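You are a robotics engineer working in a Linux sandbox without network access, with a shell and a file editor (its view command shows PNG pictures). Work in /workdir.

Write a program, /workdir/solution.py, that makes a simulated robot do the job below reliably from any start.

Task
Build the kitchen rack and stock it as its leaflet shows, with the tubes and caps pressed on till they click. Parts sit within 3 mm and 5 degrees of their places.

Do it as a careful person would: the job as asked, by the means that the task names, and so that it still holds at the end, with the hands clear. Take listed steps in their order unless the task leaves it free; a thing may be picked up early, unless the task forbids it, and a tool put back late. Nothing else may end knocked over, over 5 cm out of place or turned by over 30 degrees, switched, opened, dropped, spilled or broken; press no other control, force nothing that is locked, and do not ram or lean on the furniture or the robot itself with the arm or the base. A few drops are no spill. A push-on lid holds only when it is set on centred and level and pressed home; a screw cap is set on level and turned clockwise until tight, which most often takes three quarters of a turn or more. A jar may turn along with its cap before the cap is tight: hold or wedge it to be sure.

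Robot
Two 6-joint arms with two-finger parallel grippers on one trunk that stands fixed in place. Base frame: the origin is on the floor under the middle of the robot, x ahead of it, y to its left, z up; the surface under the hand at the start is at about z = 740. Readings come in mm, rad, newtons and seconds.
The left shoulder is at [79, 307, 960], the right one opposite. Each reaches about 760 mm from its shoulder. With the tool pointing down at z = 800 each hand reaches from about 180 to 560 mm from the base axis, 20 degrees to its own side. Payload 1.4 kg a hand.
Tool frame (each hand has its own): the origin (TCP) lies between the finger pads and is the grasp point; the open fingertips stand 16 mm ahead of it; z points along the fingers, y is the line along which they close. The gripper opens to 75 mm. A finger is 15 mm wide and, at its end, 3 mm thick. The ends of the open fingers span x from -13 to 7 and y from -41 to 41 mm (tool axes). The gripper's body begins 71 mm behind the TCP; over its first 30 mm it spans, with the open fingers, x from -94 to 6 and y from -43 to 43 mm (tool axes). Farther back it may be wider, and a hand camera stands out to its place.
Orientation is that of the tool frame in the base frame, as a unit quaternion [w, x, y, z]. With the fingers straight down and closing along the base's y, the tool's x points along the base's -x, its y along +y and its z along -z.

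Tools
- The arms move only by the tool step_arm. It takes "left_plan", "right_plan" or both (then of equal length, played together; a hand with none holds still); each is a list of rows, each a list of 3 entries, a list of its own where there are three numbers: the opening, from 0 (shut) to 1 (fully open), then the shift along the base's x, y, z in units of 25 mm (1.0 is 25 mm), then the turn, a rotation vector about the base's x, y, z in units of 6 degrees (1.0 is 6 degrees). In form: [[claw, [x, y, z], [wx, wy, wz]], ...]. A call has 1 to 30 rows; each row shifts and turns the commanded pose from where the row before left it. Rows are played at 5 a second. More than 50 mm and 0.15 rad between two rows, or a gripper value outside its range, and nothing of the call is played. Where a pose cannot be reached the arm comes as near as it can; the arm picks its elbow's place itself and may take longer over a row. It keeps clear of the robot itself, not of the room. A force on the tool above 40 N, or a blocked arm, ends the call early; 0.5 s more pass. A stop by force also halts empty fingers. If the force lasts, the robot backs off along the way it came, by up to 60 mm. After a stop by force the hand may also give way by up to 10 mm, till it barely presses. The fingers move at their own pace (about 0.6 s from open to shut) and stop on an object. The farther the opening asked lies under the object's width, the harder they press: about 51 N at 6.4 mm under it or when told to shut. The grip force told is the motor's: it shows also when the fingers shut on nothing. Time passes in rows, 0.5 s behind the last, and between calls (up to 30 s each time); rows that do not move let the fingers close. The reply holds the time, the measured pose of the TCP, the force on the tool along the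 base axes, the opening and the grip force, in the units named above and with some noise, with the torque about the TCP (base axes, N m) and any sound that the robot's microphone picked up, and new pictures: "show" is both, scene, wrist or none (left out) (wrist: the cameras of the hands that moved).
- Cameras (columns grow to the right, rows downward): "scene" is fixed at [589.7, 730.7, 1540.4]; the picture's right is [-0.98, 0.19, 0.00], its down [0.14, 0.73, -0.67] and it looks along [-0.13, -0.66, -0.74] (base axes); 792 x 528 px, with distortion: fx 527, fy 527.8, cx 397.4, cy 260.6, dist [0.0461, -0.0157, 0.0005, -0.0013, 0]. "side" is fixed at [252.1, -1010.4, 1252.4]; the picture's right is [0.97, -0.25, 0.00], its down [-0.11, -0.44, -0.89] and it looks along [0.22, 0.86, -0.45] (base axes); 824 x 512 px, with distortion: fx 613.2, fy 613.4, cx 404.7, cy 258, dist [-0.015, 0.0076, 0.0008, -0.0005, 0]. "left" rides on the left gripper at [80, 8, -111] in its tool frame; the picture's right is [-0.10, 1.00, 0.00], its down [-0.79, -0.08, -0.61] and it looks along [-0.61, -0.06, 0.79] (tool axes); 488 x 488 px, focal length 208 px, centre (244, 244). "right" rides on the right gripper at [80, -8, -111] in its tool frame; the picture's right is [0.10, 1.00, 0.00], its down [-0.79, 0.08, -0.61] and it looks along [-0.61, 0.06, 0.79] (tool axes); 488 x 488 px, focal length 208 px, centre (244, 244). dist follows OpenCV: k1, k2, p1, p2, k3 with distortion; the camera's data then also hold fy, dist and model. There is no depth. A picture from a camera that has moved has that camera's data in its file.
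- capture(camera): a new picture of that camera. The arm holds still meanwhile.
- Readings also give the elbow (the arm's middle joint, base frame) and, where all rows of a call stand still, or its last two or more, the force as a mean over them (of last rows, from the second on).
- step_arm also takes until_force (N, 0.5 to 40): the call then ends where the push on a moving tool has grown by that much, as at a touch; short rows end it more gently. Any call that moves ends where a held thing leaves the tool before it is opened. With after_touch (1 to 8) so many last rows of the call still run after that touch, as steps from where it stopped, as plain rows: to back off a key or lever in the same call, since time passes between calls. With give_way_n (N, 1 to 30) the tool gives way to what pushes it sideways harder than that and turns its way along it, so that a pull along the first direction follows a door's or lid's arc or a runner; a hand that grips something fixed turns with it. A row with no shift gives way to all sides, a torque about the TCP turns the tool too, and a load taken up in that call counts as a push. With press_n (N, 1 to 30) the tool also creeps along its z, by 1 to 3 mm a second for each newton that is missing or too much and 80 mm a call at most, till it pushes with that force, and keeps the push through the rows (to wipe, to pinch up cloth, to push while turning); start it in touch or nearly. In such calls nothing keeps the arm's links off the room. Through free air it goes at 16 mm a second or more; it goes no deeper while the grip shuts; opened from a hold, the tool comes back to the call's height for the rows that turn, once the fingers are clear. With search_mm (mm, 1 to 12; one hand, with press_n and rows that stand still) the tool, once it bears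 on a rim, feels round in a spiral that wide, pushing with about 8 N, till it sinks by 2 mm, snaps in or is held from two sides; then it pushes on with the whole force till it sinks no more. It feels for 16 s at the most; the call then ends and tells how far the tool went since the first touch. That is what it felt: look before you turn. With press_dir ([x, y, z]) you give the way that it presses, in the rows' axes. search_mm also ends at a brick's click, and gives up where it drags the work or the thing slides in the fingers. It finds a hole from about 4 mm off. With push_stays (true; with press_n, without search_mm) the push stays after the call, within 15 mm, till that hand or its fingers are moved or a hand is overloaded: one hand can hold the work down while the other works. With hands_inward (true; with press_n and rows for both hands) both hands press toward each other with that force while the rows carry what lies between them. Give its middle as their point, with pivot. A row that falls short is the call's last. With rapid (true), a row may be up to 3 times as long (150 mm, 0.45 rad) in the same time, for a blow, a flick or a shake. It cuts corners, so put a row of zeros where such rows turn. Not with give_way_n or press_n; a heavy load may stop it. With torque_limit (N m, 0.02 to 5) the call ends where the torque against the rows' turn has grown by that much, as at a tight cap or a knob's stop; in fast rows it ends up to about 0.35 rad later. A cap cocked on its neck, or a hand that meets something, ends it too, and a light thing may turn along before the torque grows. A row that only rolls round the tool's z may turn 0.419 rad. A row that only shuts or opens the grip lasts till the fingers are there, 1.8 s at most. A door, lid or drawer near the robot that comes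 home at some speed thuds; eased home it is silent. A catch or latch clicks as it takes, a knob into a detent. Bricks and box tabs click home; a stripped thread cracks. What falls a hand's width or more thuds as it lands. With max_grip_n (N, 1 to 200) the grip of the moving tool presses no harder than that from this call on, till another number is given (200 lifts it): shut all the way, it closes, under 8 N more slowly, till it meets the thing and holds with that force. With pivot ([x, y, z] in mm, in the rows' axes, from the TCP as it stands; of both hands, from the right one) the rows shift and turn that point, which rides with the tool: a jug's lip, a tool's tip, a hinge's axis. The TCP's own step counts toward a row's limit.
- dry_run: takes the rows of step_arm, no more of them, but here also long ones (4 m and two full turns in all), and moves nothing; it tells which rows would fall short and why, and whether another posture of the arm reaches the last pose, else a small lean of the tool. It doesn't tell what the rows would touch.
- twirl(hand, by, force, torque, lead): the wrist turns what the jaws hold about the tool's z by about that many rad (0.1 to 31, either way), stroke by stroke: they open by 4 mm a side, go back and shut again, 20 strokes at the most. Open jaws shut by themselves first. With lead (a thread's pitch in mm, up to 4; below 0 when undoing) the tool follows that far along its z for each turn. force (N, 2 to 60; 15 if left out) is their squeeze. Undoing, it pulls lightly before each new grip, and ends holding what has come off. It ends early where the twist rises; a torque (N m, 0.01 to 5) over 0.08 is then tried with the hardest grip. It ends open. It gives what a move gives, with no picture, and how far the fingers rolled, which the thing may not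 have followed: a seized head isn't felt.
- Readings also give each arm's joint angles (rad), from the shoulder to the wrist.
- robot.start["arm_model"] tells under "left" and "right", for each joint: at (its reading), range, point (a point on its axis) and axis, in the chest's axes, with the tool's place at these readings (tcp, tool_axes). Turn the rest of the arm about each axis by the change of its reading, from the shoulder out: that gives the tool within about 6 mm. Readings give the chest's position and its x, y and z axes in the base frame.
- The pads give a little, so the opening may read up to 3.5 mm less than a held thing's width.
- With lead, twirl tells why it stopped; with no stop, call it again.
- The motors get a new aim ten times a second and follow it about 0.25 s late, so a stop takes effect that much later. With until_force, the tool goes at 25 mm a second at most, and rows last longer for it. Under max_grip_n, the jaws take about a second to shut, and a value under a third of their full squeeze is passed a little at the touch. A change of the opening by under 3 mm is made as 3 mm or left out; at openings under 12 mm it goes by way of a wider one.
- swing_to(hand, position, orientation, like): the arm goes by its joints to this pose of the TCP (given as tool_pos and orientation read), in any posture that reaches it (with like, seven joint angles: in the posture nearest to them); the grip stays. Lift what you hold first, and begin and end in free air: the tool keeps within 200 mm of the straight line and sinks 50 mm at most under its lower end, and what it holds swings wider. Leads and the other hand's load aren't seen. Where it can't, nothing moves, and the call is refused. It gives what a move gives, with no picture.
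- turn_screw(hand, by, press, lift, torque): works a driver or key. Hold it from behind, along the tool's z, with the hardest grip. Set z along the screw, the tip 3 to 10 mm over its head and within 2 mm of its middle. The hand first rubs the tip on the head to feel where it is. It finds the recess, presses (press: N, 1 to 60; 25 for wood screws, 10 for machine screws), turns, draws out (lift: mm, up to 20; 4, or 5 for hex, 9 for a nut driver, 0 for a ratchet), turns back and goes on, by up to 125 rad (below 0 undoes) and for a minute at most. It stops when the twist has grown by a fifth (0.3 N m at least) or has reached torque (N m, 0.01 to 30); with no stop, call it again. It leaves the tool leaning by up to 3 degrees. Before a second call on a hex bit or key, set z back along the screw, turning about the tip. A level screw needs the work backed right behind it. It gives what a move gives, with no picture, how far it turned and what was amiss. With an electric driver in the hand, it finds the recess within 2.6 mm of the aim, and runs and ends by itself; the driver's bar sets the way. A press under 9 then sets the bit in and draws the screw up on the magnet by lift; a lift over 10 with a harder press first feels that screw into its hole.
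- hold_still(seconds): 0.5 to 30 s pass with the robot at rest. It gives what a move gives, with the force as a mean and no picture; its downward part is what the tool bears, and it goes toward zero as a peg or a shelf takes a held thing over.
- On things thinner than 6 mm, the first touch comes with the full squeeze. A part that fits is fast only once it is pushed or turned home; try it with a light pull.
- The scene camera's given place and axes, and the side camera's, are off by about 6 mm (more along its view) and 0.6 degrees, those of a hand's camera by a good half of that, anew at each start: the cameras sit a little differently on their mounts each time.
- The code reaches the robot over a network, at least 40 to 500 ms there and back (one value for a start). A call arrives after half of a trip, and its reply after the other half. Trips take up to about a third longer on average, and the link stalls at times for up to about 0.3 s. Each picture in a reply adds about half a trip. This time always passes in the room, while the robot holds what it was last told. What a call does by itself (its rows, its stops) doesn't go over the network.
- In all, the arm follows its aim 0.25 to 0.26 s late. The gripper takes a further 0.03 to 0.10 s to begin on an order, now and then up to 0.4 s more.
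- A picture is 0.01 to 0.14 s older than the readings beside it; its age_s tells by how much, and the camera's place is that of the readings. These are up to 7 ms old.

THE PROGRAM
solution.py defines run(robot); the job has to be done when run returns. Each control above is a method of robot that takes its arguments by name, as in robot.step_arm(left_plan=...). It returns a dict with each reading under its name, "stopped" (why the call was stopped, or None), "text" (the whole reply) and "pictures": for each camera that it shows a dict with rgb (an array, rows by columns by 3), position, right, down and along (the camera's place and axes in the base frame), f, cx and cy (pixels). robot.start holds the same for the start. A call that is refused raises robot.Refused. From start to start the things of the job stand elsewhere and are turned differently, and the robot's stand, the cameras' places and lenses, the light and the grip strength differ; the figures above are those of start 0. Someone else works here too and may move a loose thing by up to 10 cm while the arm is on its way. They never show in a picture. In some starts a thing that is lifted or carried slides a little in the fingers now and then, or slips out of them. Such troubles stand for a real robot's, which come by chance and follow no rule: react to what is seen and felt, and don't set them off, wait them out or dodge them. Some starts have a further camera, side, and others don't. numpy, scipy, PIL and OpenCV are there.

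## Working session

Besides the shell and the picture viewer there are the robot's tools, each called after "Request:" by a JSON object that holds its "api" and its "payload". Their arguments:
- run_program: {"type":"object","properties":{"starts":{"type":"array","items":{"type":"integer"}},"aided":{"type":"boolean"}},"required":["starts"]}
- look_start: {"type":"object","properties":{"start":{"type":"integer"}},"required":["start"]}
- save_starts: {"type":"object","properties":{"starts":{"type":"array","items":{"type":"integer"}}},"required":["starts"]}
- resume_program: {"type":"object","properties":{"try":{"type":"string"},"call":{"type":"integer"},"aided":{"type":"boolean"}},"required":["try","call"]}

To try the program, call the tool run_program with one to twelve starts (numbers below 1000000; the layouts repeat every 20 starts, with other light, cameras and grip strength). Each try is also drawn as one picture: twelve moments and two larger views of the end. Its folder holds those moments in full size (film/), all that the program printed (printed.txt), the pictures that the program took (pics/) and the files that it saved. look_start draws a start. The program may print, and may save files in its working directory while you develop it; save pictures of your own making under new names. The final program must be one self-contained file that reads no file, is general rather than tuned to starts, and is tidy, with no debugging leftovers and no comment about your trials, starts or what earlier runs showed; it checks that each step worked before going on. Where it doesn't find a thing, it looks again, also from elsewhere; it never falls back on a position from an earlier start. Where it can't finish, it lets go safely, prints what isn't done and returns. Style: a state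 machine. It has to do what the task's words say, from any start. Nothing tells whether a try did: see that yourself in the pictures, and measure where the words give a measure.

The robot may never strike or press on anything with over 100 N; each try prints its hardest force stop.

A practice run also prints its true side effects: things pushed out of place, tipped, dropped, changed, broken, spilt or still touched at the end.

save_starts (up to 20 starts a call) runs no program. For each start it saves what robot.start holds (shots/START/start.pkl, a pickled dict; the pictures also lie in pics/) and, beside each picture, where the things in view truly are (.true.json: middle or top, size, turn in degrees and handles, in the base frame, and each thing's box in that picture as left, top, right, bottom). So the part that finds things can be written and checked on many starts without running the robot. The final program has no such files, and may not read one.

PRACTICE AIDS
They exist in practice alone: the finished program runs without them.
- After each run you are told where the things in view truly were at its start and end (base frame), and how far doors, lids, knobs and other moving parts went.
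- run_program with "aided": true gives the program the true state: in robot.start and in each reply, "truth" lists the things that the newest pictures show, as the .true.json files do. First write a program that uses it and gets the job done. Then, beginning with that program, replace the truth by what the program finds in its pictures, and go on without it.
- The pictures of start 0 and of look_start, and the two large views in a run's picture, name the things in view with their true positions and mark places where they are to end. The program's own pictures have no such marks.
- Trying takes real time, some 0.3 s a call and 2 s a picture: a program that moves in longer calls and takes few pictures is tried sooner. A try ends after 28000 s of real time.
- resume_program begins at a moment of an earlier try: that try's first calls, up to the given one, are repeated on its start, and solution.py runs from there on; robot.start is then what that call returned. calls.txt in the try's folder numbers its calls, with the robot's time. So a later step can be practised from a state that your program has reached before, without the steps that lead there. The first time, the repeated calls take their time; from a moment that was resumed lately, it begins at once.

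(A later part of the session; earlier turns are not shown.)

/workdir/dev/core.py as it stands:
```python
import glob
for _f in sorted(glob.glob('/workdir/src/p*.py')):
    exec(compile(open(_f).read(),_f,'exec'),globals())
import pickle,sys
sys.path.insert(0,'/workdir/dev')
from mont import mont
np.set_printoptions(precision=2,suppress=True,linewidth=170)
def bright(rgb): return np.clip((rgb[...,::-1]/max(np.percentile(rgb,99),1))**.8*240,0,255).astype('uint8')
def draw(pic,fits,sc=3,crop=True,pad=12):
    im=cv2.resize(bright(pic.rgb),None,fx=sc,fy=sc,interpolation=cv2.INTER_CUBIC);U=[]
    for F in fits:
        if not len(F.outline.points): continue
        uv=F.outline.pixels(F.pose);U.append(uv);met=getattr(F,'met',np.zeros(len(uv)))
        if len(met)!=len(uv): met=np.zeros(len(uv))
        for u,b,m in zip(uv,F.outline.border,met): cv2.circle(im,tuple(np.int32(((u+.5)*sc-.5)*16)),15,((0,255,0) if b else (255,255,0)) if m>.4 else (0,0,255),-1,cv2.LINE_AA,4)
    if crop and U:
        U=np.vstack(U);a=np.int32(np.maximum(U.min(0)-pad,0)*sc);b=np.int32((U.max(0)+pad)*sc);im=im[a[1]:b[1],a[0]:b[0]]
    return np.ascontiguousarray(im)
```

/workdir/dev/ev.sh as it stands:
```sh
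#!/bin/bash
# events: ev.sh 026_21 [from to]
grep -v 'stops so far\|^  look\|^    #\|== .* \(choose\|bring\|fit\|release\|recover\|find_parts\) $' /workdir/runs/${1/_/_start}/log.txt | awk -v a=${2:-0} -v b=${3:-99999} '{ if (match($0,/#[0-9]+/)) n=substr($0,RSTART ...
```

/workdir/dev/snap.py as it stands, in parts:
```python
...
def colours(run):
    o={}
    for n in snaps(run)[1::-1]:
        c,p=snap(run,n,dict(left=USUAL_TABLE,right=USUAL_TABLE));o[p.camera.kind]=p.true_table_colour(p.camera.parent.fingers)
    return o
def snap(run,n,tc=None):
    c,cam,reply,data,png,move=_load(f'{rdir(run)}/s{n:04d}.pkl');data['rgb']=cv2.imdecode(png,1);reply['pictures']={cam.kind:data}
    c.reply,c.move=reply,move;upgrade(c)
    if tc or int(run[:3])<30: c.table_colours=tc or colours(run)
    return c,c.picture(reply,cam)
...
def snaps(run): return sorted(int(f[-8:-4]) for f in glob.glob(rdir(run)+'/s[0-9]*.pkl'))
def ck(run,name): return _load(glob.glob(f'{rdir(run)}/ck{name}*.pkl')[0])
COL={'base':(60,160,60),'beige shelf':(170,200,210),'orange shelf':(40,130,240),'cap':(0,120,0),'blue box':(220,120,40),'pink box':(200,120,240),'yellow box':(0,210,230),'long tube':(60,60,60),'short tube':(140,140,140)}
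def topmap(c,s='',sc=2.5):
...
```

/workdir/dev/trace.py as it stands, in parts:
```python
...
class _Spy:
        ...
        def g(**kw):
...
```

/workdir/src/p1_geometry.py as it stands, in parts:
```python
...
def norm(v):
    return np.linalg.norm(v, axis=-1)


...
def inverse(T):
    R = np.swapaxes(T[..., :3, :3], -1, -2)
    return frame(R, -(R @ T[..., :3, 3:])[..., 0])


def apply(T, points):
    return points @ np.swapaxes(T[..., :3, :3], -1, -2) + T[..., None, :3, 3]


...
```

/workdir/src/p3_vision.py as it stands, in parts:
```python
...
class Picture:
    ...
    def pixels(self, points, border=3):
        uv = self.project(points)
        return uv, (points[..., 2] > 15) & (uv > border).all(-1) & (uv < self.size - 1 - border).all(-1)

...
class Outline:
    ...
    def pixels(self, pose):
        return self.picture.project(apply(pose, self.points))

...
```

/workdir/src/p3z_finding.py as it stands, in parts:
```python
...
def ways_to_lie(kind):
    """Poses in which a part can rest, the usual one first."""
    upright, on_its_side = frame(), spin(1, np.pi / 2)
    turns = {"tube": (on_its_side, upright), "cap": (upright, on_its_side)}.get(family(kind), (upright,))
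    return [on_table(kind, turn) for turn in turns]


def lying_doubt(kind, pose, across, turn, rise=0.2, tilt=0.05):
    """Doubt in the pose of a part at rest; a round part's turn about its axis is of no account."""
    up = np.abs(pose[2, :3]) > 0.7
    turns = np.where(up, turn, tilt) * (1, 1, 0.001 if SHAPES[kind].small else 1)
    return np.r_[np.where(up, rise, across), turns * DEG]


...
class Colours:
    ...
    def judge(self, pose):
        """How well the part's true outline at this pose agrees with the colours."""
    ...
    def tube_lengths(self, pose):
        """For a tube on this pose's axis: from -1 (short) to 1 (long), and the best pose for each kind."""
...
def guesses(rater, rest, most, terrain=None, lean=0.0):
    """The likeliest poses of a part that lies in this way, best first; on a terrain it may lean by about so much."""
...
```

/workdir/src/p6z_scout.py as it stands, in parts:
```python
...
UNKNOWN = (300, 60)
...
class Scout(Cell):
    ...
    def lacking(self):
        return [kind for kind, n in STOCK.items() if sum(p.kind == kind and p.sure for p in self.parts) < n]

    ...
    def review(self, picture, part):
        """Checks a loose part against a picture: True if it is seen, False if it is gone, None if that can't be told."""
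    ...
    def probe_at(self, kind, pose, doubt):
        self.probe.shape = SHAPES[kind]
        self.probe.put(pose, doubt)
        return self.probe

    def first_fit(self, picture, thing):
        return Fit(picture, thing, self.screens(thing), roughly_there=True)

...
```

View /tmp/v.png

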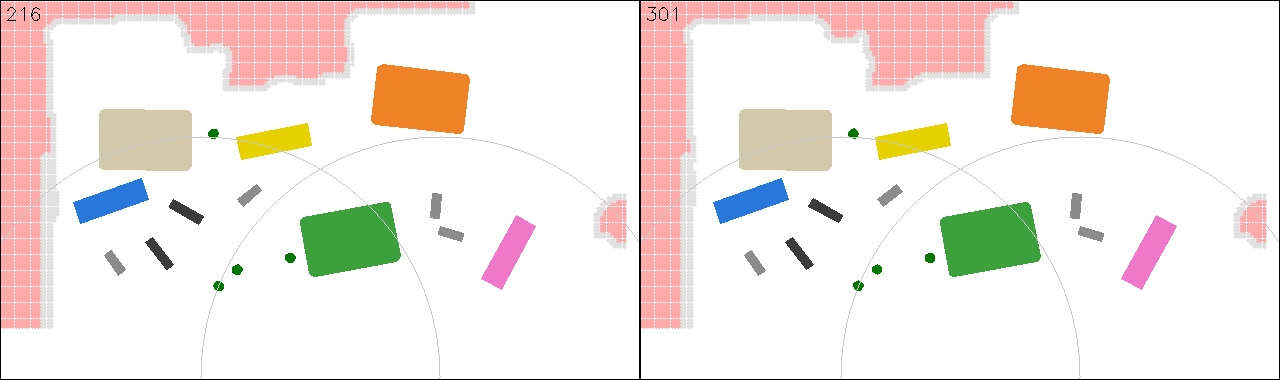

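```bash
cd /workdir/dev; python3 - <<'E'
from snap import *
run='032_70';c,p=snap(run,snaps(run)[1])
L=[t for t in c.reply['truth'] if t['name']=='long tube'];print([(t['centre'],t['yaw']) for t in L])
a=ck(run,'0092_choose')[0].cell;known=[q.place for q in a.parts if q.kind=='long tube']
m=[t for t in L if all(norm(t['centre']-k)>40 for k in known)][0];print(m);ims=[]
for n in snaps(run):
    if n>352: break
    c,p=snap(run,n);u,ok=p.pixels(apply(inverse(p.camera.pose),np.array([m['centre']],float)),25)
    d=norm(p.camera.place-m['centre'])
    if ok[0] and d<520 and len(ims)<24:
        x,y=u[0].astype(int);im=np.pad(bright(p.rgb),((50,50),(50,50),(0,0)))[y:y+100,x:x+100];im=cv2.resize(im,(200,200),interpolation=cv2.INTER_CUBIC);cv2.putText(im,f'{n} d{d:.0f}',(3,15),0,.5,(255,0,255),1);ims.append(im)
ims+=[ims[0]*0]*(-len(ims)%8);cv2.imwrite('/tmp/v.png',np.vstack([np.hstack(ims[i:i+8]) for i in range(0,len(ims),8)]))
E
./ev.sh 032_70 356 700 30 | cut -c1-130
```

```text
[([406.0, 180.0, 751.0], 15.0), ([378.0, 388.0, 751.0], 126.0), ([380.0, 532.0, 751.0], 61.0), ([479.0, 320.0, 751.0], -31.0)]
{'name': 'long tube', 'centre': [380.0, 532.0, 751.0], 'size': [22.0, 22.0, 85.0], 'yaw': 61.0, 'tilt': 90, 'foot_top_z': [740.0, 762.0]}
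#356 tow yellow box left [661 116 739] way [-29 -5 0] z [0, -0, -0]
#366 long tube left cost -3 from [473 336 750] to [478 -156 803] base grip 0 open 40/40 sl 25 37
#406 long tube left cost -3 from [369 402 751] to [330 10 803] base grip 14 open 40/40 sl 64 105
#444 long tube left cost -1 from [367 549 750] to [367 -178 803] base grip 8 open 40/40 sl 82 65
#477 blue box left cost -3 from [499 526 740] to [404 -73 747] base grip 12 open 75/75 sl 60 58
release: the blue box is off its place
#504 blue box left cost 5 from [407 -73 747] to [416 368 740] table grip 15 open 75/75 sl 65 109
#524 blue box left cost -0 from [415 368 740] to [405 -71 747] base grip 15 open 75/75 sl 110 65
#549 beige shelf left cost -3 from [652 439 752] to [405 -71 846] base grip 60 open 20/20 sl 37 108
#578 short tube left cost -4 from [350 501 751] to [442 34 896] beige shelf grip 15 open 40/40 sl 57 81
#615 short tube right cost -3 from [487 -288 751] to [479 -156 896] beige shelf grip 15 open 40/40 sl 140 86
#651 short tube right cost -3 from [422 -326 750] to [367 -178 895] beige shelf grip 13 open 40/40 sl 113 98
 ?? #698 stopped in row 4 (right hand): the arm was blocked; the commanded pose is now the measured one
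 !! #698 stopped in row 4 (right hand): the arm was blocked; the commanded pose is now the measured one 
```

View /tmp/v.png

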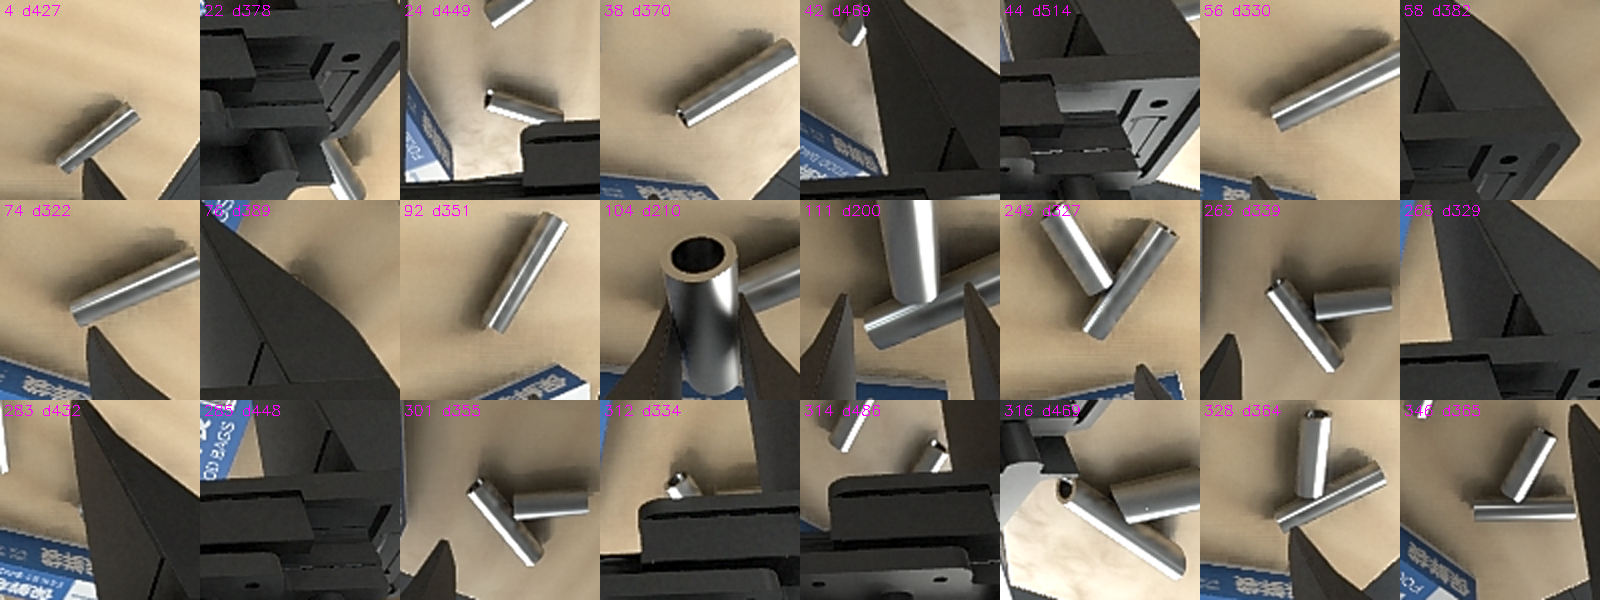

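```bash
cd /workdir/dev; cat ../src/p3z_finding.py; cat > d70.py <<'E'
from snap import *
run='032_70';m=np.array([380,532,751.])
for n in (4,38,56,74,92,243):
    c,p=snap(run,n);kind='short tube'
    for q in sorted(c.loose,key=lambda p:(not p.sure,-p.shape.radius)): c.review(p,q)
    col=c.colours(p,kind);G=list(guesses(col,ways_to_lie(kind)[0],12))
    print(n,c.lacking(),len(G),[(g[:2,3].round().tolist()) for g in G][:12])
    for pose in G:
        if norm(pose[:3,3]-m)<60:
            vote,poses=col.tube_lengths(pose);k='long tube' if vote>0 else 'short tube';pose=poses[k]
            fit=c.first_fit(p,c.probe_at(k,pose,lying_doubt(k,pose,*UNKNOWN)));v=c.colours(p,k).judge(p.camera.pose@fit.pose)
            print('   ',k,round(vote,2),round(fit.quality,2),v)
E
OMP_NUM_THREADS=1 python3 d70.py | sed 's/np.float[0-9]*//g' | cut -c1-260
```

```text
# ---------------------------------------------------------------- finding parts

GRID_STEP = 8
TABLE_GRID = np.mgrid[184:1000:GRID_STEP, -760:820:GRID_STEP, TABLE_Z:TABLE_Z + 1][..., 0].transpose(1, 2, 0)


def family(kind):
    return kind.split()[-1]


def on_table(kind, turn):
    """The pose in which a part that is turned in this way rests on the table, over the origin."""
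    lowest = -BASE_PADS if kind == "base" else apply(turn, SHAPES[kind].corners)[:, 2].min()
    return shift(z=TABLE_Z - lowest) @ turn


def ways_to_lie(kind):
    """Poses in which a part can rest, the usual one first."""
    upright, on_its_side = frame(), spin(1, np.pi / 2)
    turns = {"tube": (on_its_side, upright), "cap": (upright, on_its_side)}.get(family(kind), (upright,))
    return [on_table(kind, turn) for turn in turns]


def lying_doubt(kind, pose, across, turn, rise=0.2, tilt=0.05):
    """Doubt in the pose of a part at rest; a round part's turn about its axis is of no account."""
    up = np.abs(pose[2, :3]) > 0.7
    turns = np.where(up, turn, tilt) * (1, 1, 0.001 if SHAPES[kind].small else 1)
    return np.r_[np.where(up, rise, across), turns * DEG]


class Terrain:
    """The heights at which a falling part would meet the table or one of the solids, around a place."""

    STEP, REACH = 2.5, 250

    def __init__(self, solids, shape, place):
        self.shape, self.place = shape, place * (1, 1, 0)
        span = slice(-self.REACH, self.REACH + 1, self.STEP)
        sky = self.place + 1e5 * Z
        rays = unit(np.mgrid[span, span, 0:1].reshape(3, -1).T + self.place + TABLE_Z * Z - sky)
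        depth = np.min([solid.depth(apply(inverse(pose), sky[None])[0], rays @ pose[:3, :3]) for solid, pose in solids], 0, initial=1e6)
        heights = np.maximum(sky[2] + depth * rays[:, 2], TABLE_Z).reshape(int(len(rays) ** 0.5), -1)
        self.heights = cv2.dilate(heights, np.ones((3, 3) if shape.small else (7, 7), np.uint8))

    def height(self, places):
        at = np.clip(((places - self.place)[..., :2] + self.REACH) / self.STEP + 0.5, 0, len(self.heights) - 1).astype(int)
        return self.heights[at[..., 0], at[..., 1]]

    def lower(self, poses):
        """The poses, raised or lowered till the part touches."""
        balls = apply(poses, self.shape.balls[:, :3])
        return moved(poses, Z * (self.height(balls) + self.shape.balls[:, 3] - balls[..., 2]).max(-1, keepdims=True))


Verdict = collections.namedtuple("Verdict", "filled worst_filled worst_border in_view")


class Colours:
    """Rates poses of one kind of part in a picture: its colours should fill it, and the table's or any others surround it."""

    def __init__(self, picture, kind, covered, anywhere=False):
        self.picture, self.shape, self.to_camera = picture, SHAPES[kind], inverse(picture.camera.pose)
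        own, chief = picture.likeness(self.shape.colours), picture.likeness(self.shape.colours[:1])
        if family(kind) == "tube":
            own = np.maximum(np.minimum(1 - picture.wood, 1.5 * own ** 0.25), picture.dark)
        self.layers = np.dstack([own, 1 - own if anywhere else picture.wood, np.ones_like(own), chief]) * ~covered[..., None]
        self.body = self.shape.corners.copy()
        if family(kind) in ("base", "shelf"):
            self.body[:, 2] = np.clip(self.body[:, 2], 0, TRAY_RIM)
        low, high = self.body.min(0), self.body.max(0)
        self.middle, self.half = (low + high) / 2, (high - low) / 2
        self.core = self.middle + np.random.default_rng(0).uniform(-1, 1, (50, 3)) * (self.half - 3)
        corners = block(*zip(low - 3, high + 3)).points
        self.shell = np.vstack([line(p, q, int(norm(q - p) / norm(self.half) * 5) + 1)[0]
                                for p, q in itertools.combinations(corners, 2) if np.count_nonzero(p - q) == 1])

    def rate(self, poses):
        """A quick rating of many poses, with the part taken as a block."""
        poses = self.to_camera @ poses
        core, shell = (self.picture.lookup(self.layers, apply(poses, points)) for points in (self.core, self.shell))
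        eye = inverse(poses)[..., None, :3, 3]
        t = (self.middle + np.array([-1, 1])[:, None, None, None] * self.half - eye) / (self.shell - eye + 1e-9)
        beside = t.min(0).max(-1) > t.max(0).min(-1)
        core, shell = core.mean(-2), (shell * beside[..., None]).sum(-2) / (beside.sum(-1, keepdims=True) + 1e-9)
        filled, bordered = core[:, 0] / (core[:, 2] + 0.02), shell[:, 1] / (shell[:, 2] + 0.02)
        return (filled - 0.2) * bordered * np.minimum((core[:, 2] + shell[:, 2]) / 1.4, 1) * np.minimum(core[:, 3] * 5, 1)

    def outline(self, points):
        """The corners of the pixels' hull, for points given in the camera's axes."""
        return cv2.convexHull(np.float32(self.picture.project(points)))[:, 0].astype(float)

    def judge(self, pose):
        """How well the part's true outline at this pose agrees with the colours."""
        picture, points = self.picture, apply(self.to_camera @ pose, self.body)
        outline = self.outline(points)
        ahead = np.roll(outline, -1, 0) - outline
        way = np.r_[0, np.cumsum(norm(ahead))]
        at = np.linspace(0, way[-1], 120, endpoint=False)
        edge = np.minimum(np.searchsorted(way, at, "right"), len(ahead)) - 1
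        along = unit(ahead[edge])
        rim, out = outline[edge] + along * (at - way[edge])[:, None], along[:, ::-1] * (1, -1)
        inside = rim.mean(0) + (rim - 1.5 * out - rim.mean(0)) * np.array([1, 0.85, 0.6, 0.3])[:, None, None]
        uv = np.concatenate([inside, rim + out * np.array([2.5, 4])[:, None, None]])
        values = picture.sample(self.layers, uv) * ((uv > 0) & (uv < picture.size - 1)).all(-1, keepdims=True)
        core, shell = values[:4].mean(0), values[4:].mean(0)
        sides = np.maximum(out @ around(8)[:, :2].T, 0).T ** 4
        return Verdict(core[:, 0].mean() / (core[:, 2].mean() + 0.02), ((sides @ core[:, 0] + 0.5) / (sides @ core[:, 2] + 0.5)).min(),
                       ((sides @ shell[:, 1] + 0.5) / (sides @ shell[:, 2] + 0.5)).min(), core[:, 2].mean() * (points[:, 2].min() > 15))

    def tube_lengths(self, pose):
        """For a tube on this pose's axis: from -1 (short) to 1 (long), and the best pose for each kind."""
        gain, found, sums = self.layers[..., 0] - 0.33 * self.layers[..., 2], {}, []
        for kind in ("long tube", "short tube"):
            poses, rated = pose @ shift(z=np.arange(-20, 21, 2.0)), []
            for each in poses:
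                mask = np.zeros(gain.shape, np.uint8)
                cv2.fillConvexPoly(mask, np.int32(16 * self.outline(apply(self.to_camera @ each, SHAPES[kind].corners))), 1, shift=4)
                rated.append((gain[mask > 0].sum(), np.count_nonzero(mask)))
            rated = np.array(rated)
            best = (rated[:, 0] - 0.001 * rated[:, 1] * np.abs(np.arange(-10, 11))).argmax()
            found[kind] = poses[best]
            sums.append(rated[best])
        more_gain, more_area = sums[0] - sums[1]
        return np.clip(more_gain / (0.33 * max(more_area, 20)), -1, 1), found

    def promising(self, places):
        """Which of these places for the part's middle are worth a try."""
        local, size = apply(self.to_camera, places), (1 + int(self.shape.radius / 70)) ** 2
        tint = self.picture.lookup(cv2.blur(self.layers, (3 * size,) * 2), local)
        near_ground = self.picture.lookup(cv2.blur(self.layers[..., 1], (40 * size,) * 2), local)
        return (tint[:, 0] > 0.4) & (tint[:, 3] > 0.15) & (near_ground > 0.1) & (norm(local) < 620)


class Contours:
    """Rates poses of a tube in a picture by edges alone, since steel takes on the colours of a tray that it lies in."""

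    def __init__(self, picture, kind, covered):
        self.picture, self.shape, self.to_camera = picture, SHAPES[kind], inverse(picture.camera.pose)
        self.field = picture.edge_field(self.shape.colours, 1.2, 0.03)[..., 2:] * ~covered[..., None]
        points, steps, _, crease = self.shape.edges(1e4 * X)
        shows = (points[:, 2] > self.shape.low[2]) | ((points[:, 0] > 0) & ~crease)
        self.points, self.steps = points[shows], steps[shows]

    def promising(self, places):
        local = apply(self.to_camera, places)
        return self.picture.pixels(local, 10)[1] & (norm(local) < 450)

    def rate(self, poses):
        poses = self.to_camera @ poses
        middle = poses[:, :3, 3]
        z = poses[:, :3, 2] * -np.sign((poses[:, :3, 2] * middle).sum(-1, keepdims=True))
        y = unit(np.cross(middle, z))
        facing = frame(np.stack([np.cross(y, z), y, z], -1), middle)
        at = apply(facing, self.points)
        along = self.picture.project(apply(facing, self.points + self.steps)) - self.picture.project(at)
        (tx, ty), (xx, xy, yy) = np.moveaxis(unit(along), -1, 0), np.moveaxis(self.picture.lookup(self.field, at), -1, 0)
        return np.average((xx - yy) * (ty * ty - tx * tx) - 4 * xy * tx * ty, -1, np.minimum(norm(along), 1.5) + 1e-6)


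def guesses(rater, rest, most, terrain=None, lean=0.0):
    """The likeliest poses of a part that lies in this way, best first; on a terrain it may lean by about so much."""
    shape, rng = rater.shape, np.random.default_rng(0)
    middle, step = apply(rest, shape.middle[None])[0], 1 + int(shape.radius / 70)
    scatter = np.array([4 * step, 4 * step, 0.12, lean, lean * (not shape.small)])

    def posed(places):
        x, y, turn, pitch, roll = places.T
        poses = shift(x, y, middle[2]) @ spin(2, turn) @ spin(1, pitch) @ spin(0, roll) @ moved(rest, -middle)
        return terrain.lower(poses) if terrain else poses

    seeds = np.pad(TABLE_GRID[::step, ::step, :2].reshape(-1, 2), ((0, 0), (0, 3)))
    if terrain:
        seeds = seeds[norm(seeds[:, :2] - terrain.place[:2]) < terrain.REACH - shape.radius / 2]
    seeds = seeds[rater.promising(apply(posed(seeds), shape.middle[None])[:, 0])]
    turns = np.arange(1 if shape.small and abs(rest[2, 2]) > 0.5 else 12) * np.pi / 12
    places = (seeds[:, None] + turns[:, None] * np.eye(5)[2]).reshape(-1, 5)
    if terrain:
        places = np.vstack([places + rng.normal(size=places.shape) * scatter * (0.6, 0.6, 0.6, 1, 1) for _ in range(4)])
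    rating, found = np.concatenate([rater.rate(posed(p)) for p in np.array_split(places, len(places) // 1000 + 1)]), []
    while len(found) < most and rating.max(initial=0) > 0.12:
        best = places[rating.argmax()]
        rating[norm(places[:, :2] - best[:2]) < min(0.6 * shape.radius, 25 if terrain else np.inf)] = 0
        for width in np.repeat((1, 0.7, 0.4, 0.25), 3 if terrain else 1):
            tries = np.vstack([best, best + rng.normal(size=(100, 5)) * scatter * width])
            rated = rater.rate(posed(tries))
            best = tries[rated.argmax()]
        found.append((rated.max(), posed(best[None])[0]))
    return [pose for _, pose in sorted(found, key=lambda guess: -guess[0])]
4 ['base', 'orange shelf', 'pink box', 'blue box', 'yellow box', 'beige shelf', 'cap', 'long tube', 'short tube'] 12 [[458.0, 160.0], [457.0, 165.0], [449.0, 190.0], [553.0, 346.0], [529.0, 311.0], [405.0, 388.0], [438.0, 411.0], [527.0, 302.0], [439.0, 412.0]
    long tube 1.0 0.75 Verdict(filled=(0.83191687), worst_filled=(0.7616826823288624), worst_border=(0.3725257253819575), in_view=(0.9582682))
38 ['long tube'] 12 [[349.0, 564.0], [377.0, 549.0], [715.0, 665.0], [707.0, 665.0], [769.0, 296.0], [723.0, 664.0], [619.0, 665.0], [614.0, 664.0], [717.0, 676.0], [345.0, 545.0], [387.0, 533.0], [768.0, 279.0]]
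    long tube 1.0 0.82 Verdict(filled=(0.7393444), worst_filled=(0.49938750035086843), worst_border=(0.1092859607071118), in_view=(1.0))
    long tube 1.0 0.82 Verdict(filled=(0.73937684), worst_filled=(0.4994803847546528), worst_border=(0.1091696993794689), in_view=(1.0))
    long tube 0.36 0.29 Verdict(filled=(0.78954625), worst_filled=(0.6746161606135547), worst_border=(0.37478992456339505), in_view=(1.0))
    short tube -0.14 0.32 Verdict(filled=(0.62058675), worst_filled=(0.3759735756479642), worst_border=(0.3671044993028302), in_view=(1.0))
56 ['long tube'] 12 [[380.0, 544.0], [378.0, 540.0], [350.0, 562.0], [643.0, 670.0], [655.0, 678.0], [661.0, 667.0], [625.0, 665.0], [676.0, 666.0], [457.0, 672.0], [435.0, 664.0], [777.0, 271.0], [284.0, 654.0]]
    long tube 0.68 0.83 Verdict(filled=(0.73781234), worst_filled=(0.5025686465031722), worst_border=(0.17960663921156633), in_view=(1.0))
    long tube 0.48 0.83 Verdict(filled=(0.73717904), worst_filled=(0.5007090323522907), worst_border=(0.18088675541001056), in_view=(1.0))
    long tube 0.74 0.83 Verdict(filled=(0.7374959), worst_filled=(0.5020862149259858), worst_border=(0.18011090535003393), in_view=(1.0))
74 ['long tube'] 12 [[379.0, 543.0], [351.0, 558.0], [349.0, 559.0], [379.0, 540.0], [264.0, 657.0], [380.0, 665.0], [775.0, 272.0], [754.0, 232.0], [753.0, 257.0], [774.0, 255.0], [354.0, 658.0], [309.0, 657.0]]
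    long tube 0.87 0.84 Verdict(filled=(0.78374356), worst_filled=(0.6224955982342394), worst_border=(0.2920666054654459), in_view=(0.99759114))
    long tube 1.0 0.82 Verdict(filled=(0.78330326), worst_filled=(0.6209833855958282), worst_border=(0.29277565019800134), in_view=(0.9976562))
    long tube 0.98 0.82 Verdict(filled=(0.7833569), worst_filled=(0.6212264986812401), worst_border=(0.2927197346169925), in_view=(0.9976562))
    long tube 0.58 0.8 Verdict(filled=(0.7839476), worst_filled=(0.6220845607561791), worst_border=(0.2895368287531017), in_view=(0.99791664))
92 ['long tube'] 12 [[378.0, 539.0], [382.0, 540.0], [353.0, 561.0], [341.0, 549.0], [442.0, 662.0], [400.0, 658.0], [457.0, 666.0], [198.0, 651.0], [388.0, 657.0], [217.0, 654.0], [354.0, 656.0], [286.0, 651.0]]
    long tube 0.78 0.82 Verdict(filled=(0.7327354), worst_filled=(0.4825950615710732), worst_border=(0.16089422386241248), in_view=(1.0))
    long tube 0.73 0.83 Verdict(filled=(0.7338858), worst_filled=(0.48636757774205486), worst_border=(0.15820384277167898), in_view=(1.0))
    long tube 0.92 0.83 Verdict(filled=(0.73390037), worst_filled=(0.48581060943518284), worst_border=(0.1569730815603726), in_view=(1.0))
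    short tube -0.26 0.43 Verdict(filled=(0.79216546), worst_filled=(0.7183015362694154), worst_border=(0.39776259749866494), in_view=(1.0))
243 ['long tube'] 12 [[353.0, 556.0], [382.0, 542.0], [392.0, 537.0], [238.0, 658.0], [413.0, 665.0], [493.0, 669.0], [341.0, 662.0], [387.0, 663.0], [453.0, 665.0], [376.0, 662.0], [222.0, 665.0], [318.0, 661.0]]
    long tube 1.0 0.87 Verdict(filled=(0.8800005), worst_filled=(0.8703503849541495), worst_border=(0.21294446444045603), in_view=(0.9359619))
    long tube 0.83 0.87 Verdict(filled=(0.879278), worst_filled=(0.8616618327428897), worst_border=(0.21557621373798683), in_view=(0.93560994))
    long tube 0.37 0.87 Verdict(filled=(0.8801443), worst_filled=(0.8749279990857608), worst_border=(0.21063711510490138), in_view=(0.93664145))
```

```bash
cd /workdir; ls; cat build.sh; wc -l src/*; ls dev
```

```text
build.sh
dev
pics
runs
shots
solution.py
src
start0
#!/bin/bash
cd /workdir; python3 - "$@" <<'P'
import glob,sys
s='\n\n\n'.join(open(f).read().strip('\n') for f in sorted(glob.glob('src/p*.py')))+'\n'
if 'dev' in sys.argv: s+=open('dev/trace.py').read()
compile(s,'s','exec');open('solution.py','w').write(s);print(len(s.split('\n')),'lines')
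P
   163 src/p1_geometry.py
   248 src/p2_shapes.py
   335 src/p3_vision.py
   188 src/p3z_finding.py
    99 src/p4_arm.py
   109 src/p5_space.py
   188 src/p6_cell.py
   332 src/p6z_scout.py
   173 src/p7_plan.py
   307 src/p7z_planner.py
   262 src/p8_skills.py
   125 src/p9_job.py
  2529 total
R.txt
__pycache__
ba0.py
bal.py
cal0.py
cal1.py
cal2.py
calib.py
cb.py
col0.py
core.py
cov0.py
d70.py
det0.py
det1.py
det10.py
det2.py
det3.py
det4.py
det5.py
det6.py
det7.py
det8.py
det9.py
ed.py
ekf0.py
ev.sh
f.sh
fal0.py
fal1.py
fe.py
fing.py
fing2.py
first.py
fit0.py
fric0.py
held.pkl
kin.py
lab.py
len0.py
lg.sh
lu.py
mont.py
mot.py
ov.py
plan0.py
pt.py
reach0.py
reach1.py
reach2.py
rt.py
sb.py
sb.sh
sb2.py
sb3.py
sh.py
sim0.py
sim1.py
sim2.py
sim3.py
sim4.py
sim5.py
sim6.py
site0.py
sl.py
sl2.py
smoke.py
snap.py
snaps.py
sr.py
sv.py
t1.py
t2.py
t3.py
t4.py
t63.py
tr.sh
trace.py
tri.py
truth.py
v0.py
variants.py
vv.py
y0.py
y1.py
y2.py
```

```bash
cd /workdir; cat src/p6z_scout.py
```

```text
# ---------------------------------------------------------------- keeping track of the parts

STOCK = {"base": 1, "orange shelf": 1, "pink box": 1, "blue box": 1, "yellow box": 1, "beige shelf": 1,
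         "cap": 4, "long tube": 4, "short tube": 4}
UNKNOWN = (300, 60)
OVERVIEWS = [(300, 380, 20, 10), (480, 380, 25, 22), (500, 230, -20, 25), (320, 180, -15, 8)]
CAP_OVER = shift(z=CAP_HEIGHT) @ spin(0, np.pi)


class Part(Thing):
    """A part of the job. Its evidence tells that a tube is a long one, or that a cap's mouth is where it is taken to be."""

    def __init__(self, belief, kind, pose, doubt, evidence):
        super().__init__(belief, kind, SHAPES[kind], pose, doubt)
        self.sightings, self.evidence = 1, evidence

    @property
    def sure(self):
        return self.sightings >= 2 and (abs(self.evidence) > 1.1 or not self.shape.small)

    @property
    def middle(self):
        return apply(self.pose, self.shape.middle[None])[0]

    @property
    def upright(self):
        return bool(abs(self.pose[2, 2]) > 0.7)

    @property
    def raised(self):
        """Whether it lies on something other than the table."""
        rest = min(ways_to_lie(self.kind), key=lambda way: abs(way[2, 2] - self.upright))
        return bool(self.middle[2] > apply(rest, self.shape.middle[None])[0, 2] + 3.5)


class Scout(Cell):
    """Finds the parts on the table, and finds them again when they have moved or fallen."""

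    def __init__(self, robot):
        super().__init__(robot)
        self.bare, self.lost, self.losses = np.zeros(TABLE_GRID.shape[:2]), {}, 0
        self.probe = Thing(self.belief, "probe", None, frame(), np.ones(6))
        for arm in self.arms:
            self.measure(self.picture(robot.start, arm.camera), arm.fingers)

    @property
    def loose(self):
        return [p for p in self.parts if p.parent is None]

    @property
    def rack(self):
        return next(p for p in self.parts if p.kind == "base")

    @property
    def hands(self):
        return [arm.fingers for arm in self.arms]

    def carried_by(self, tray):
        return [p for p in self.parts if p.parent is tray]

    def lacking(self):
        return [kind for kind, n in STOCK.items() if sum(p.kind == kind and p.sure for p in self.parts) < n]

    def lose(self, part):
        """Notes where a part was last known; till it has been sought, the arms keep well above that place."""
        self.parts.remove(part)
        self.losses += 1
        terrain = Terrain(self.solids(), part.shape, part.middle)
        top = terrain.height(terrain.place + around(24) * np.arange(0, 100, 8)[:, None, None]).max()
        self.lost.setdefault(part.kind, terrain.place + Z * top)
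        if part.parent is not None:
            self.unsafe.append((slab(130, 130, 55), frame(p=terrain.place + Z * top)))

    def colours(self, picture, kind, but=None):
        """Other things are left out of the rating, unless they lie behind the part."""
        def behind(thing):
            eye, target = apply(inverse(thing.pose), np.array([picture.camera.place, but.middle]))
            return norm(target - eye) < thing.shape.depth(eye, unit(target - eye)[None])[0] < np.inf

        others = [p for p in self.parts if p is not but and not (but and but.raised and behind(p))]
        return Colours(picture, kind, picture.covered(others + self.hands))

    def review(self, picture, part):
        """Checks a loose part against a picture: True if it is seen, False if it is gone, None if that can't be told."""
        if norm(part.place - picture.camera.place) > 650 or self.carried_by(part):
            return None
        fit = self.fit(picture, part, [Slip(lying_doubt(part.kind, part.pose, 10, 8, *(4, 4) * part.raised), 0.12)])
        if fit.count == 0:
            return None
        verdict = self.colours(picture, part.kind, part).judge(picture.camera.pose @ fit.pose)
        mirrors = part.shape.shiny and part.raised
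        if fit.good and (mirrors or verdict.filled > (0.45, 0.2, 0.08)[part.sure + int(fit.quality > 0.65)]):
            fit.accept()
            part.sightings = min(part.sightings + (verdict.in_view > 0.5), 3)
            if part.shape.small and verdict.in_view > 0.75 and abs(part.evidence) < 2.5:
                (self.weigh_mouth if part.kind == "cap" else self.weigh_length)(picture, part)
            return True
        if verdict.in_view < 0.7 or (part.sure and fit.quality > (0.35 if verdict.filled > 0.2 else 0.55)):
            return None
        part.sightings = min(part.sightings - 1, 1)
        if part.sightings <= 0 or verdict.filled < 0.2:
            self.lose(part)
        return False

    def weigh_length(self, picture, tube):
        """Adds what the colours and the edges at a tube's ends tell of its length."""
        vote, poses = self.colours(picture, tube.kind, tube).tube_lengths(tube.pose)
        vote = 0.6 * (vote - 0.15)
        for sign, (kind, pose) in zip((1, -1), poses.items()):
            fit = Fit(picture, self.probe_at(kind, pose, lying_doubt(kind, pose, 3, 3)), self.screens(tube))
            for end in (1, -1) if fit.count else ():
                weight = fit.outline.weight * (end * fit.outline.points[:, 2] > SHAPES[kind].high[2] - 0.01)
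                vote += sign * 1.3 * weight @ (fit.met - 0.4) / max(weight.sum(), 2)
        tube.evidence += np.clip(vote, -1, 1)
        kind = "long tube" if tube.evidence > 0 else "short tube"
        if kind != tube.kind:
            tube.kind, tube.shape = kind, SHAPES[kind]
            tube.put(poses[kind], lying_doubt(kind, poses[kind], *UNKNOWN))
            self.first_fit(picture, tube).accept()

    def weigh_mouth(self, picture, cap):
        """Adds what a cap's nearer end tells of the way round that it lies: its mouth is dark within."""
        pose = inverse(picture.camera.pose) @ cap.pose
        facing = unit(inverse(pose)[:3, 3] - cap.shape.middle)[2]
        if abs(facing) > 0.45:
            end = Z * CAP_HEIGHT * (facing > 0)
            inner, outer = (picture.lookup(picture.light, apply(pose, end + around(12) * r)).mean() for r in (4, 10))
            cap.evidence += np.sign(facing) * np.clip((inner / outer - 0.87) / 0.1, -1, 1)
        if cap.evidence < 0:
            cap.local, cap.evidence = cap.local @ CAP_OVER, -cap.evidence
            self.belief.replace(cap.at, self.belief.columns(cap.at, adjoint(inverse(CAP_OVER))))

    def probe_at(self, kind, pose, doubt):
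        self.probe.shape = SHAPES[kind]
        self.probe.put(pose, doubt)
        return self.probe

    def first_fit(self, picture, thing):
        return Fit(picture, thing, self.screens(thing), roughly_there=True)

    def take_up(self, picture, kind, pose, doubt, evidence):
        part = Part(self.belief, kind, pose, doubt, evidence)
        self.parts.append(part)
        self.first_fit(picture, part).accept()
        return part

    def discover(self, picture, kind, rest, odd):
        """Takes up the parts of a kind that lie in this way on the table and are not yet known."""
        colours, small = self.colours(picture, kind), SHAPES[kind].small
        for pose in guesses(colours, rest, 12 if small else 3):
            if Space(self.solids()).gaps(apply(pose, colours.shape.middle[None]), 0)[0] < 6:
                continue
            if family(kind) == "tube":
                vote, poses = colours.tube_lengths(pose)
                kind = "long tube" if vote > 0 else "short tube"
                pose = poses[kind]
            doubt = lying_doubt(kind, pose, *UNKNOWN)
            fit = self.first_fit(picture, self.probe_at(kind, pose, doubt))
            verdict = self.colours(picture, kind).judge(picture.camera.pose @ fit.pose)
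            if small:
                found = fit.quality > (0.72 if kind == "cap" else 0.5) and verdict.filled > 0.55 and verdict.worst_border > 0.35
            else:
                found = fit.quality > 0.68 and verdict.worst_filled > 0.5
            if found and verdict.in_view > (0.75 if small else 0.55):
                part = self.take_up(picture, kind, pose, doubt, 2.5 * (kind == "cap" and not odd))
                if family(kind) == "tube":
                    self.weigh_length(picture, part)
                if not small:
                    break

    def discover_fallen(self, picture, kind, place):
        """Takes up a part that fell near a place, however it lies or leans on what is there."""
        shape, known, found = SHAPES[kind], Space(self.solids()), []
        terrain = Terrain(self.solids(), shape, place)
        covered = picture.covered([p for p in self.parts if p.kind == "cap"] + self.hands)
        if shape.shiny:
            rater = Contours(picture, kind, covered | self.known_edges(picture))
        else:
            rater = Colours(picture, kind, covered, anywhere=True)
        for rest, lean in itertools.product(ways_to_lie(kind), (0, 12)):
            for pose in guesses(rater, rest, 10, terrain, lean * DEG) if not (lean and shape.small and rest[2, 2] > 0.5) else ():
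                doubt = lying_doubt(kind, pose, *UNKNOWN, 2 + lean, 0.5 + lean)
                for _ in range(2):
                    start, fit = pose, self.first_fit(picture, self.probe_at(kind, pose, doubt))
                    pose = picture.camera.pose @ fit.pose
                sunk = (terrain.lower(pose) - pose)[2, 3]
                if fit.count > shape.radius / 4 + 12 and sunk > -12 and clearance(known, shape, pose) > -7:
                    found.append((fit.quality - lean / 200, rater.rate(pose[None])[0], start, doubt))
        for quality, rating, pose, doubt in sorted(found, key=lambda each: -each[0] - each[1]):
            if quality > least_quality(kind) + 0.15 and rating > 0.25:
                return self.take_up(picture, kind, pose, doubt, {"long tube": 3, "short tube": -3}.get(kind, 0))

    def known_edges(self, picture):
        """The pixels at which the known parts have their edges."""
        mask, to_camera = np.zeros(picture.light.shape, np.uint8), inverse(picture.camera.pose)
        for part in self.parts:
            pose = to_camera @ part.pose
            outline = Outline(picture, part.shape, pose, [(shape, to_camera @ at) for shape, at in self.screens(part)])
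            along = outline.normal[:, ::-1] * (1, -1) * outline.half[:, None] * 1.3
            cv2.polylines(mask, np.int32(np.stack([outline.pixels(pose) + s * along for s in (1, -1)], 1) + 0.5), False, 1, 4)
        return mask > 0

    def best_matches(self, picture):
        """The loose parts that together fit a picture best; one false first match would mislead a camera that is in doubt."""
        def chain(parts):
            score, matched = 0, []
            with self.belief.on_trial():
                for part in parts:
                    fit = self.fit(picture, part)
                    if fit.good and fit.quality > 0.6:
                        fit.accept()
                        score += (fit.quality - 0.4) * fit.count ** 0.5 - 0.05 * fit.surprise ** 2
                        matched.append(part)
            return score, matched

        counts = {p: self.fit(picture, p).count for p in self.loose if norm(p.place - picture.camera.place) < 650}
        near = sorted((p for p in counts if counts[p] > 0), key=lambda p: -counts[p])
        best = (0, [])
        for first in near[:8]:
            if len(best[1]) < max(3, 0.7 * len(near)):
                best = max(best, chain([first] + [p for p in near if p is not first]), key=lambda each: each[0])
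        return best[1]

    def scan(self, picture, odd=False, first=()):
        """Takes in all that a picture shows of the table; odd also looks for parts that have fallen."""
        for part in dict.fromkeys([*first, *sorted(self.loose, key=lambda p: (not p.sure, -p.shape.radius))]):
            self.review(picture, part)
        picture.silhouettes.clear()
        for kind, place in self.lost.items():
            if odd and sum(p.kind == kind for p in self.parts) < STOCK[kind]:
                self.discover_fallen(picture, kind, place)
        for kind in dict.fromkeys(k.replace("long", "short") for k in self.lacking()):
            for rest in ways_to_lie(kind)[:None if odd else 1]:
                self.discover(picture, kind, rest, odd)
        local = apply(inverse(picture.camera.pose), TABLE_GRID)
        clear = picture.wood * ~picture.covered(self.hands)
        self.bare = np.maximum(self.bare, picture.lookup(clear, local) * (norm(local) < 800))

    def inspect(self, target, distance, odd=False, toward=None):
        """Scans a picture of a place, taken along the given way or from a side that is chosen by chance."""
        toward = aimed(self.rng.uniform(0, 2 * np.pi), 20 * DEG)[:3, 2] if toward is None else toward
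        for arm in sorted(self.arms, key=lambda arm: -arm.side * (target[1] + self.rng.normal() * 50)):
            with contextlib.suppress(Trouble):
                return self.scan(self.view(arm, target, distance, toward), odd)

    def examine(self, part):
        """Takes a closer look at a part; a cap that lies on its side is seen from one of its ends."""
        if part.kind == "cap" and not part.upright:
            self.inspect(part.middle, 250, toward=part.pose[:3, 2] * self.rng.choice((-1, 1)) - Z)
        else:
            self.inspect(part.middle, 290)

    def overview(self, first):
        """Scans the whole table from above, from one arm's end to the other's; False if the pictures disagree."""
        self.play(first, hold=1)
        for arm, views in (first, OVERVIEWS), (self.other(first), OVERVIEWS[::-1]):
            for x, y, azimuth, tilt in views:
                with contextlib.suppress(Trouble):
                    self.park(self.other(arm))
                    self.travel(arm, shift(x, y * arm.side, 1005) @ aimed(azimuth * arm.side * DEG, tilt * DEG))
                    picture = self.look(arm)
                    self.measure(picture, arm.fingers)
                    self.scan(picture, first=self.best_matches(picture))
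        return self.losses <= 3

    def survey(self):
        """Looks again, and from elsewhere, until every part is known for sure."""
        places = [np.array([x, y, TABLE_Z]) for y in (420, 150, -420, -150) for x in (360, 620)]
        asked = collections.Counter()
        for _ in range(32):
            lacking = [family(kind) for kind in self.lacking()]
            if not lacking:
                break
            for kind in "long tube", "short tube":
                tubes = [p for p in self.loose if p.kind == kind and p.sure]
                if sum(p.kind == kind and p.sure for p in self.parts) > STOCK[kind] and "tube" in lacking:
                    min(tubes, key=lambda p: abs(p.evidence)).evidence *= 0.1
            unsure = [p for p in self.loose if not p.sure and family(p.kind) in lacking]
            lost = [kind for kind in self.lost if family(kind) in lacking and asked[kind] < 5 + asked["table"] // 2]
            if unsure and asked[unsure[0]] >= 5:
                self.parts.remove(unsure[0])
            elif unsure:
                asked[unsure[0]] += 1
                self.examine(unsure[0])
            elif lost:
                aside = self.rng.normal(size=3) * (20, 20, 0) * min(asked[lost[0]], 3)
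                asked[lost[0]] += 1
                self.inspect(self.lost[lost[0]] + aside, 280 if SHAPES[lost[0]].small else 330, odd=True)
            else:
                asked["table"] += 1
                self.inspect(places[asked["table"] % len(places)] + self.rng.normal(size=3) * (40, 60, 0), 330, odd=True)
        self.lost, self.unsafe = {kind: place for kind, place in self.lost.items() if kind in self.lacking()}, []
        for part in self.loose:
            if not part.sure and part.kind not in self.lacking():
                self.parts.remove(part)

    def relocate(self, picture, thing, whole, poses, doubt):
        """Tries poses of a whole for the one at which a thing on it best fits a picture; False if none does."""
        def fit_at(pose):
            whole.put(pose, doubt)
            return Fit(picture, thing, self.screens(thing))

        fit = fit_at(poses[np.argmax([(fit.quality - 0.4) * fit.count for fit in map(fit_at, poses)])])
        found = fit.count > thing.shape.radius / 3 and fit.quality > least_quality(thing.kind) + 0.15
        if found:
            fit.accept()
        else:
            whole.put(poses[0], doubt)
        return found

    def find_rack(self):
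        """Seeks the rack around where it stood, by the edges of its top tray; a bare base is checked like any loose part."""
        trays = [p for p in self.parts if family(p.kind) == "shelf" and p.parent is not None]
        if any(p.parent is not None for p in self.parts):
            tray, offsets = max([self.rack, *trays], key=lambda p: p.place[2]), itertools.product(range(-120, 121, 30), repeat=2)
            poses = [moved(self.rack.local, (*offset, 0)) for offset in sorted(offsets, key=np.linalg.norm)]
            for arm in sorted(self.arms, key=lambda arm: -arm.side * tray.place[1]):
                with contextlib.suppress(Trouble):
                    if self.relocate(self.view(arm, tray.middle, 300, -Z), tray, self.rack, poses, spread(12, 0.2, 0.05, 10)):
                        break
        elif "base" not in self.lacking():
            self.rack.sightings = 1
        self.bumped = False

    def map_table(self):
        """Works out how far each place is from where the table has not been seen, and from where something may stand."""
        covered = Space(self.solids()).gaps(TABLE_GRID + 14 * Z, 0) < 12
        self.bare = np.maximum(self.bare, covered)
        doubtful = cv2.morphologyEx(cv2.medianBlur(np.uint8(self.bare < 0.6), 5), cv2.MORPH_OPEN, np.ones((7, 7), np.uint8)) > 0
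        self.to_edge = distance_transform_edt(~doubtful) * GRID_STEP
        far = doubtful & ((TABLE_GRID[..., 0] > 600) | (np.abs(TABLE_GRID[..., 1]) > 680))
        self.to_unseen = (distance_transform_edt(~far) - distance_transform_edt(far)) * GRID_STEP + 20
```

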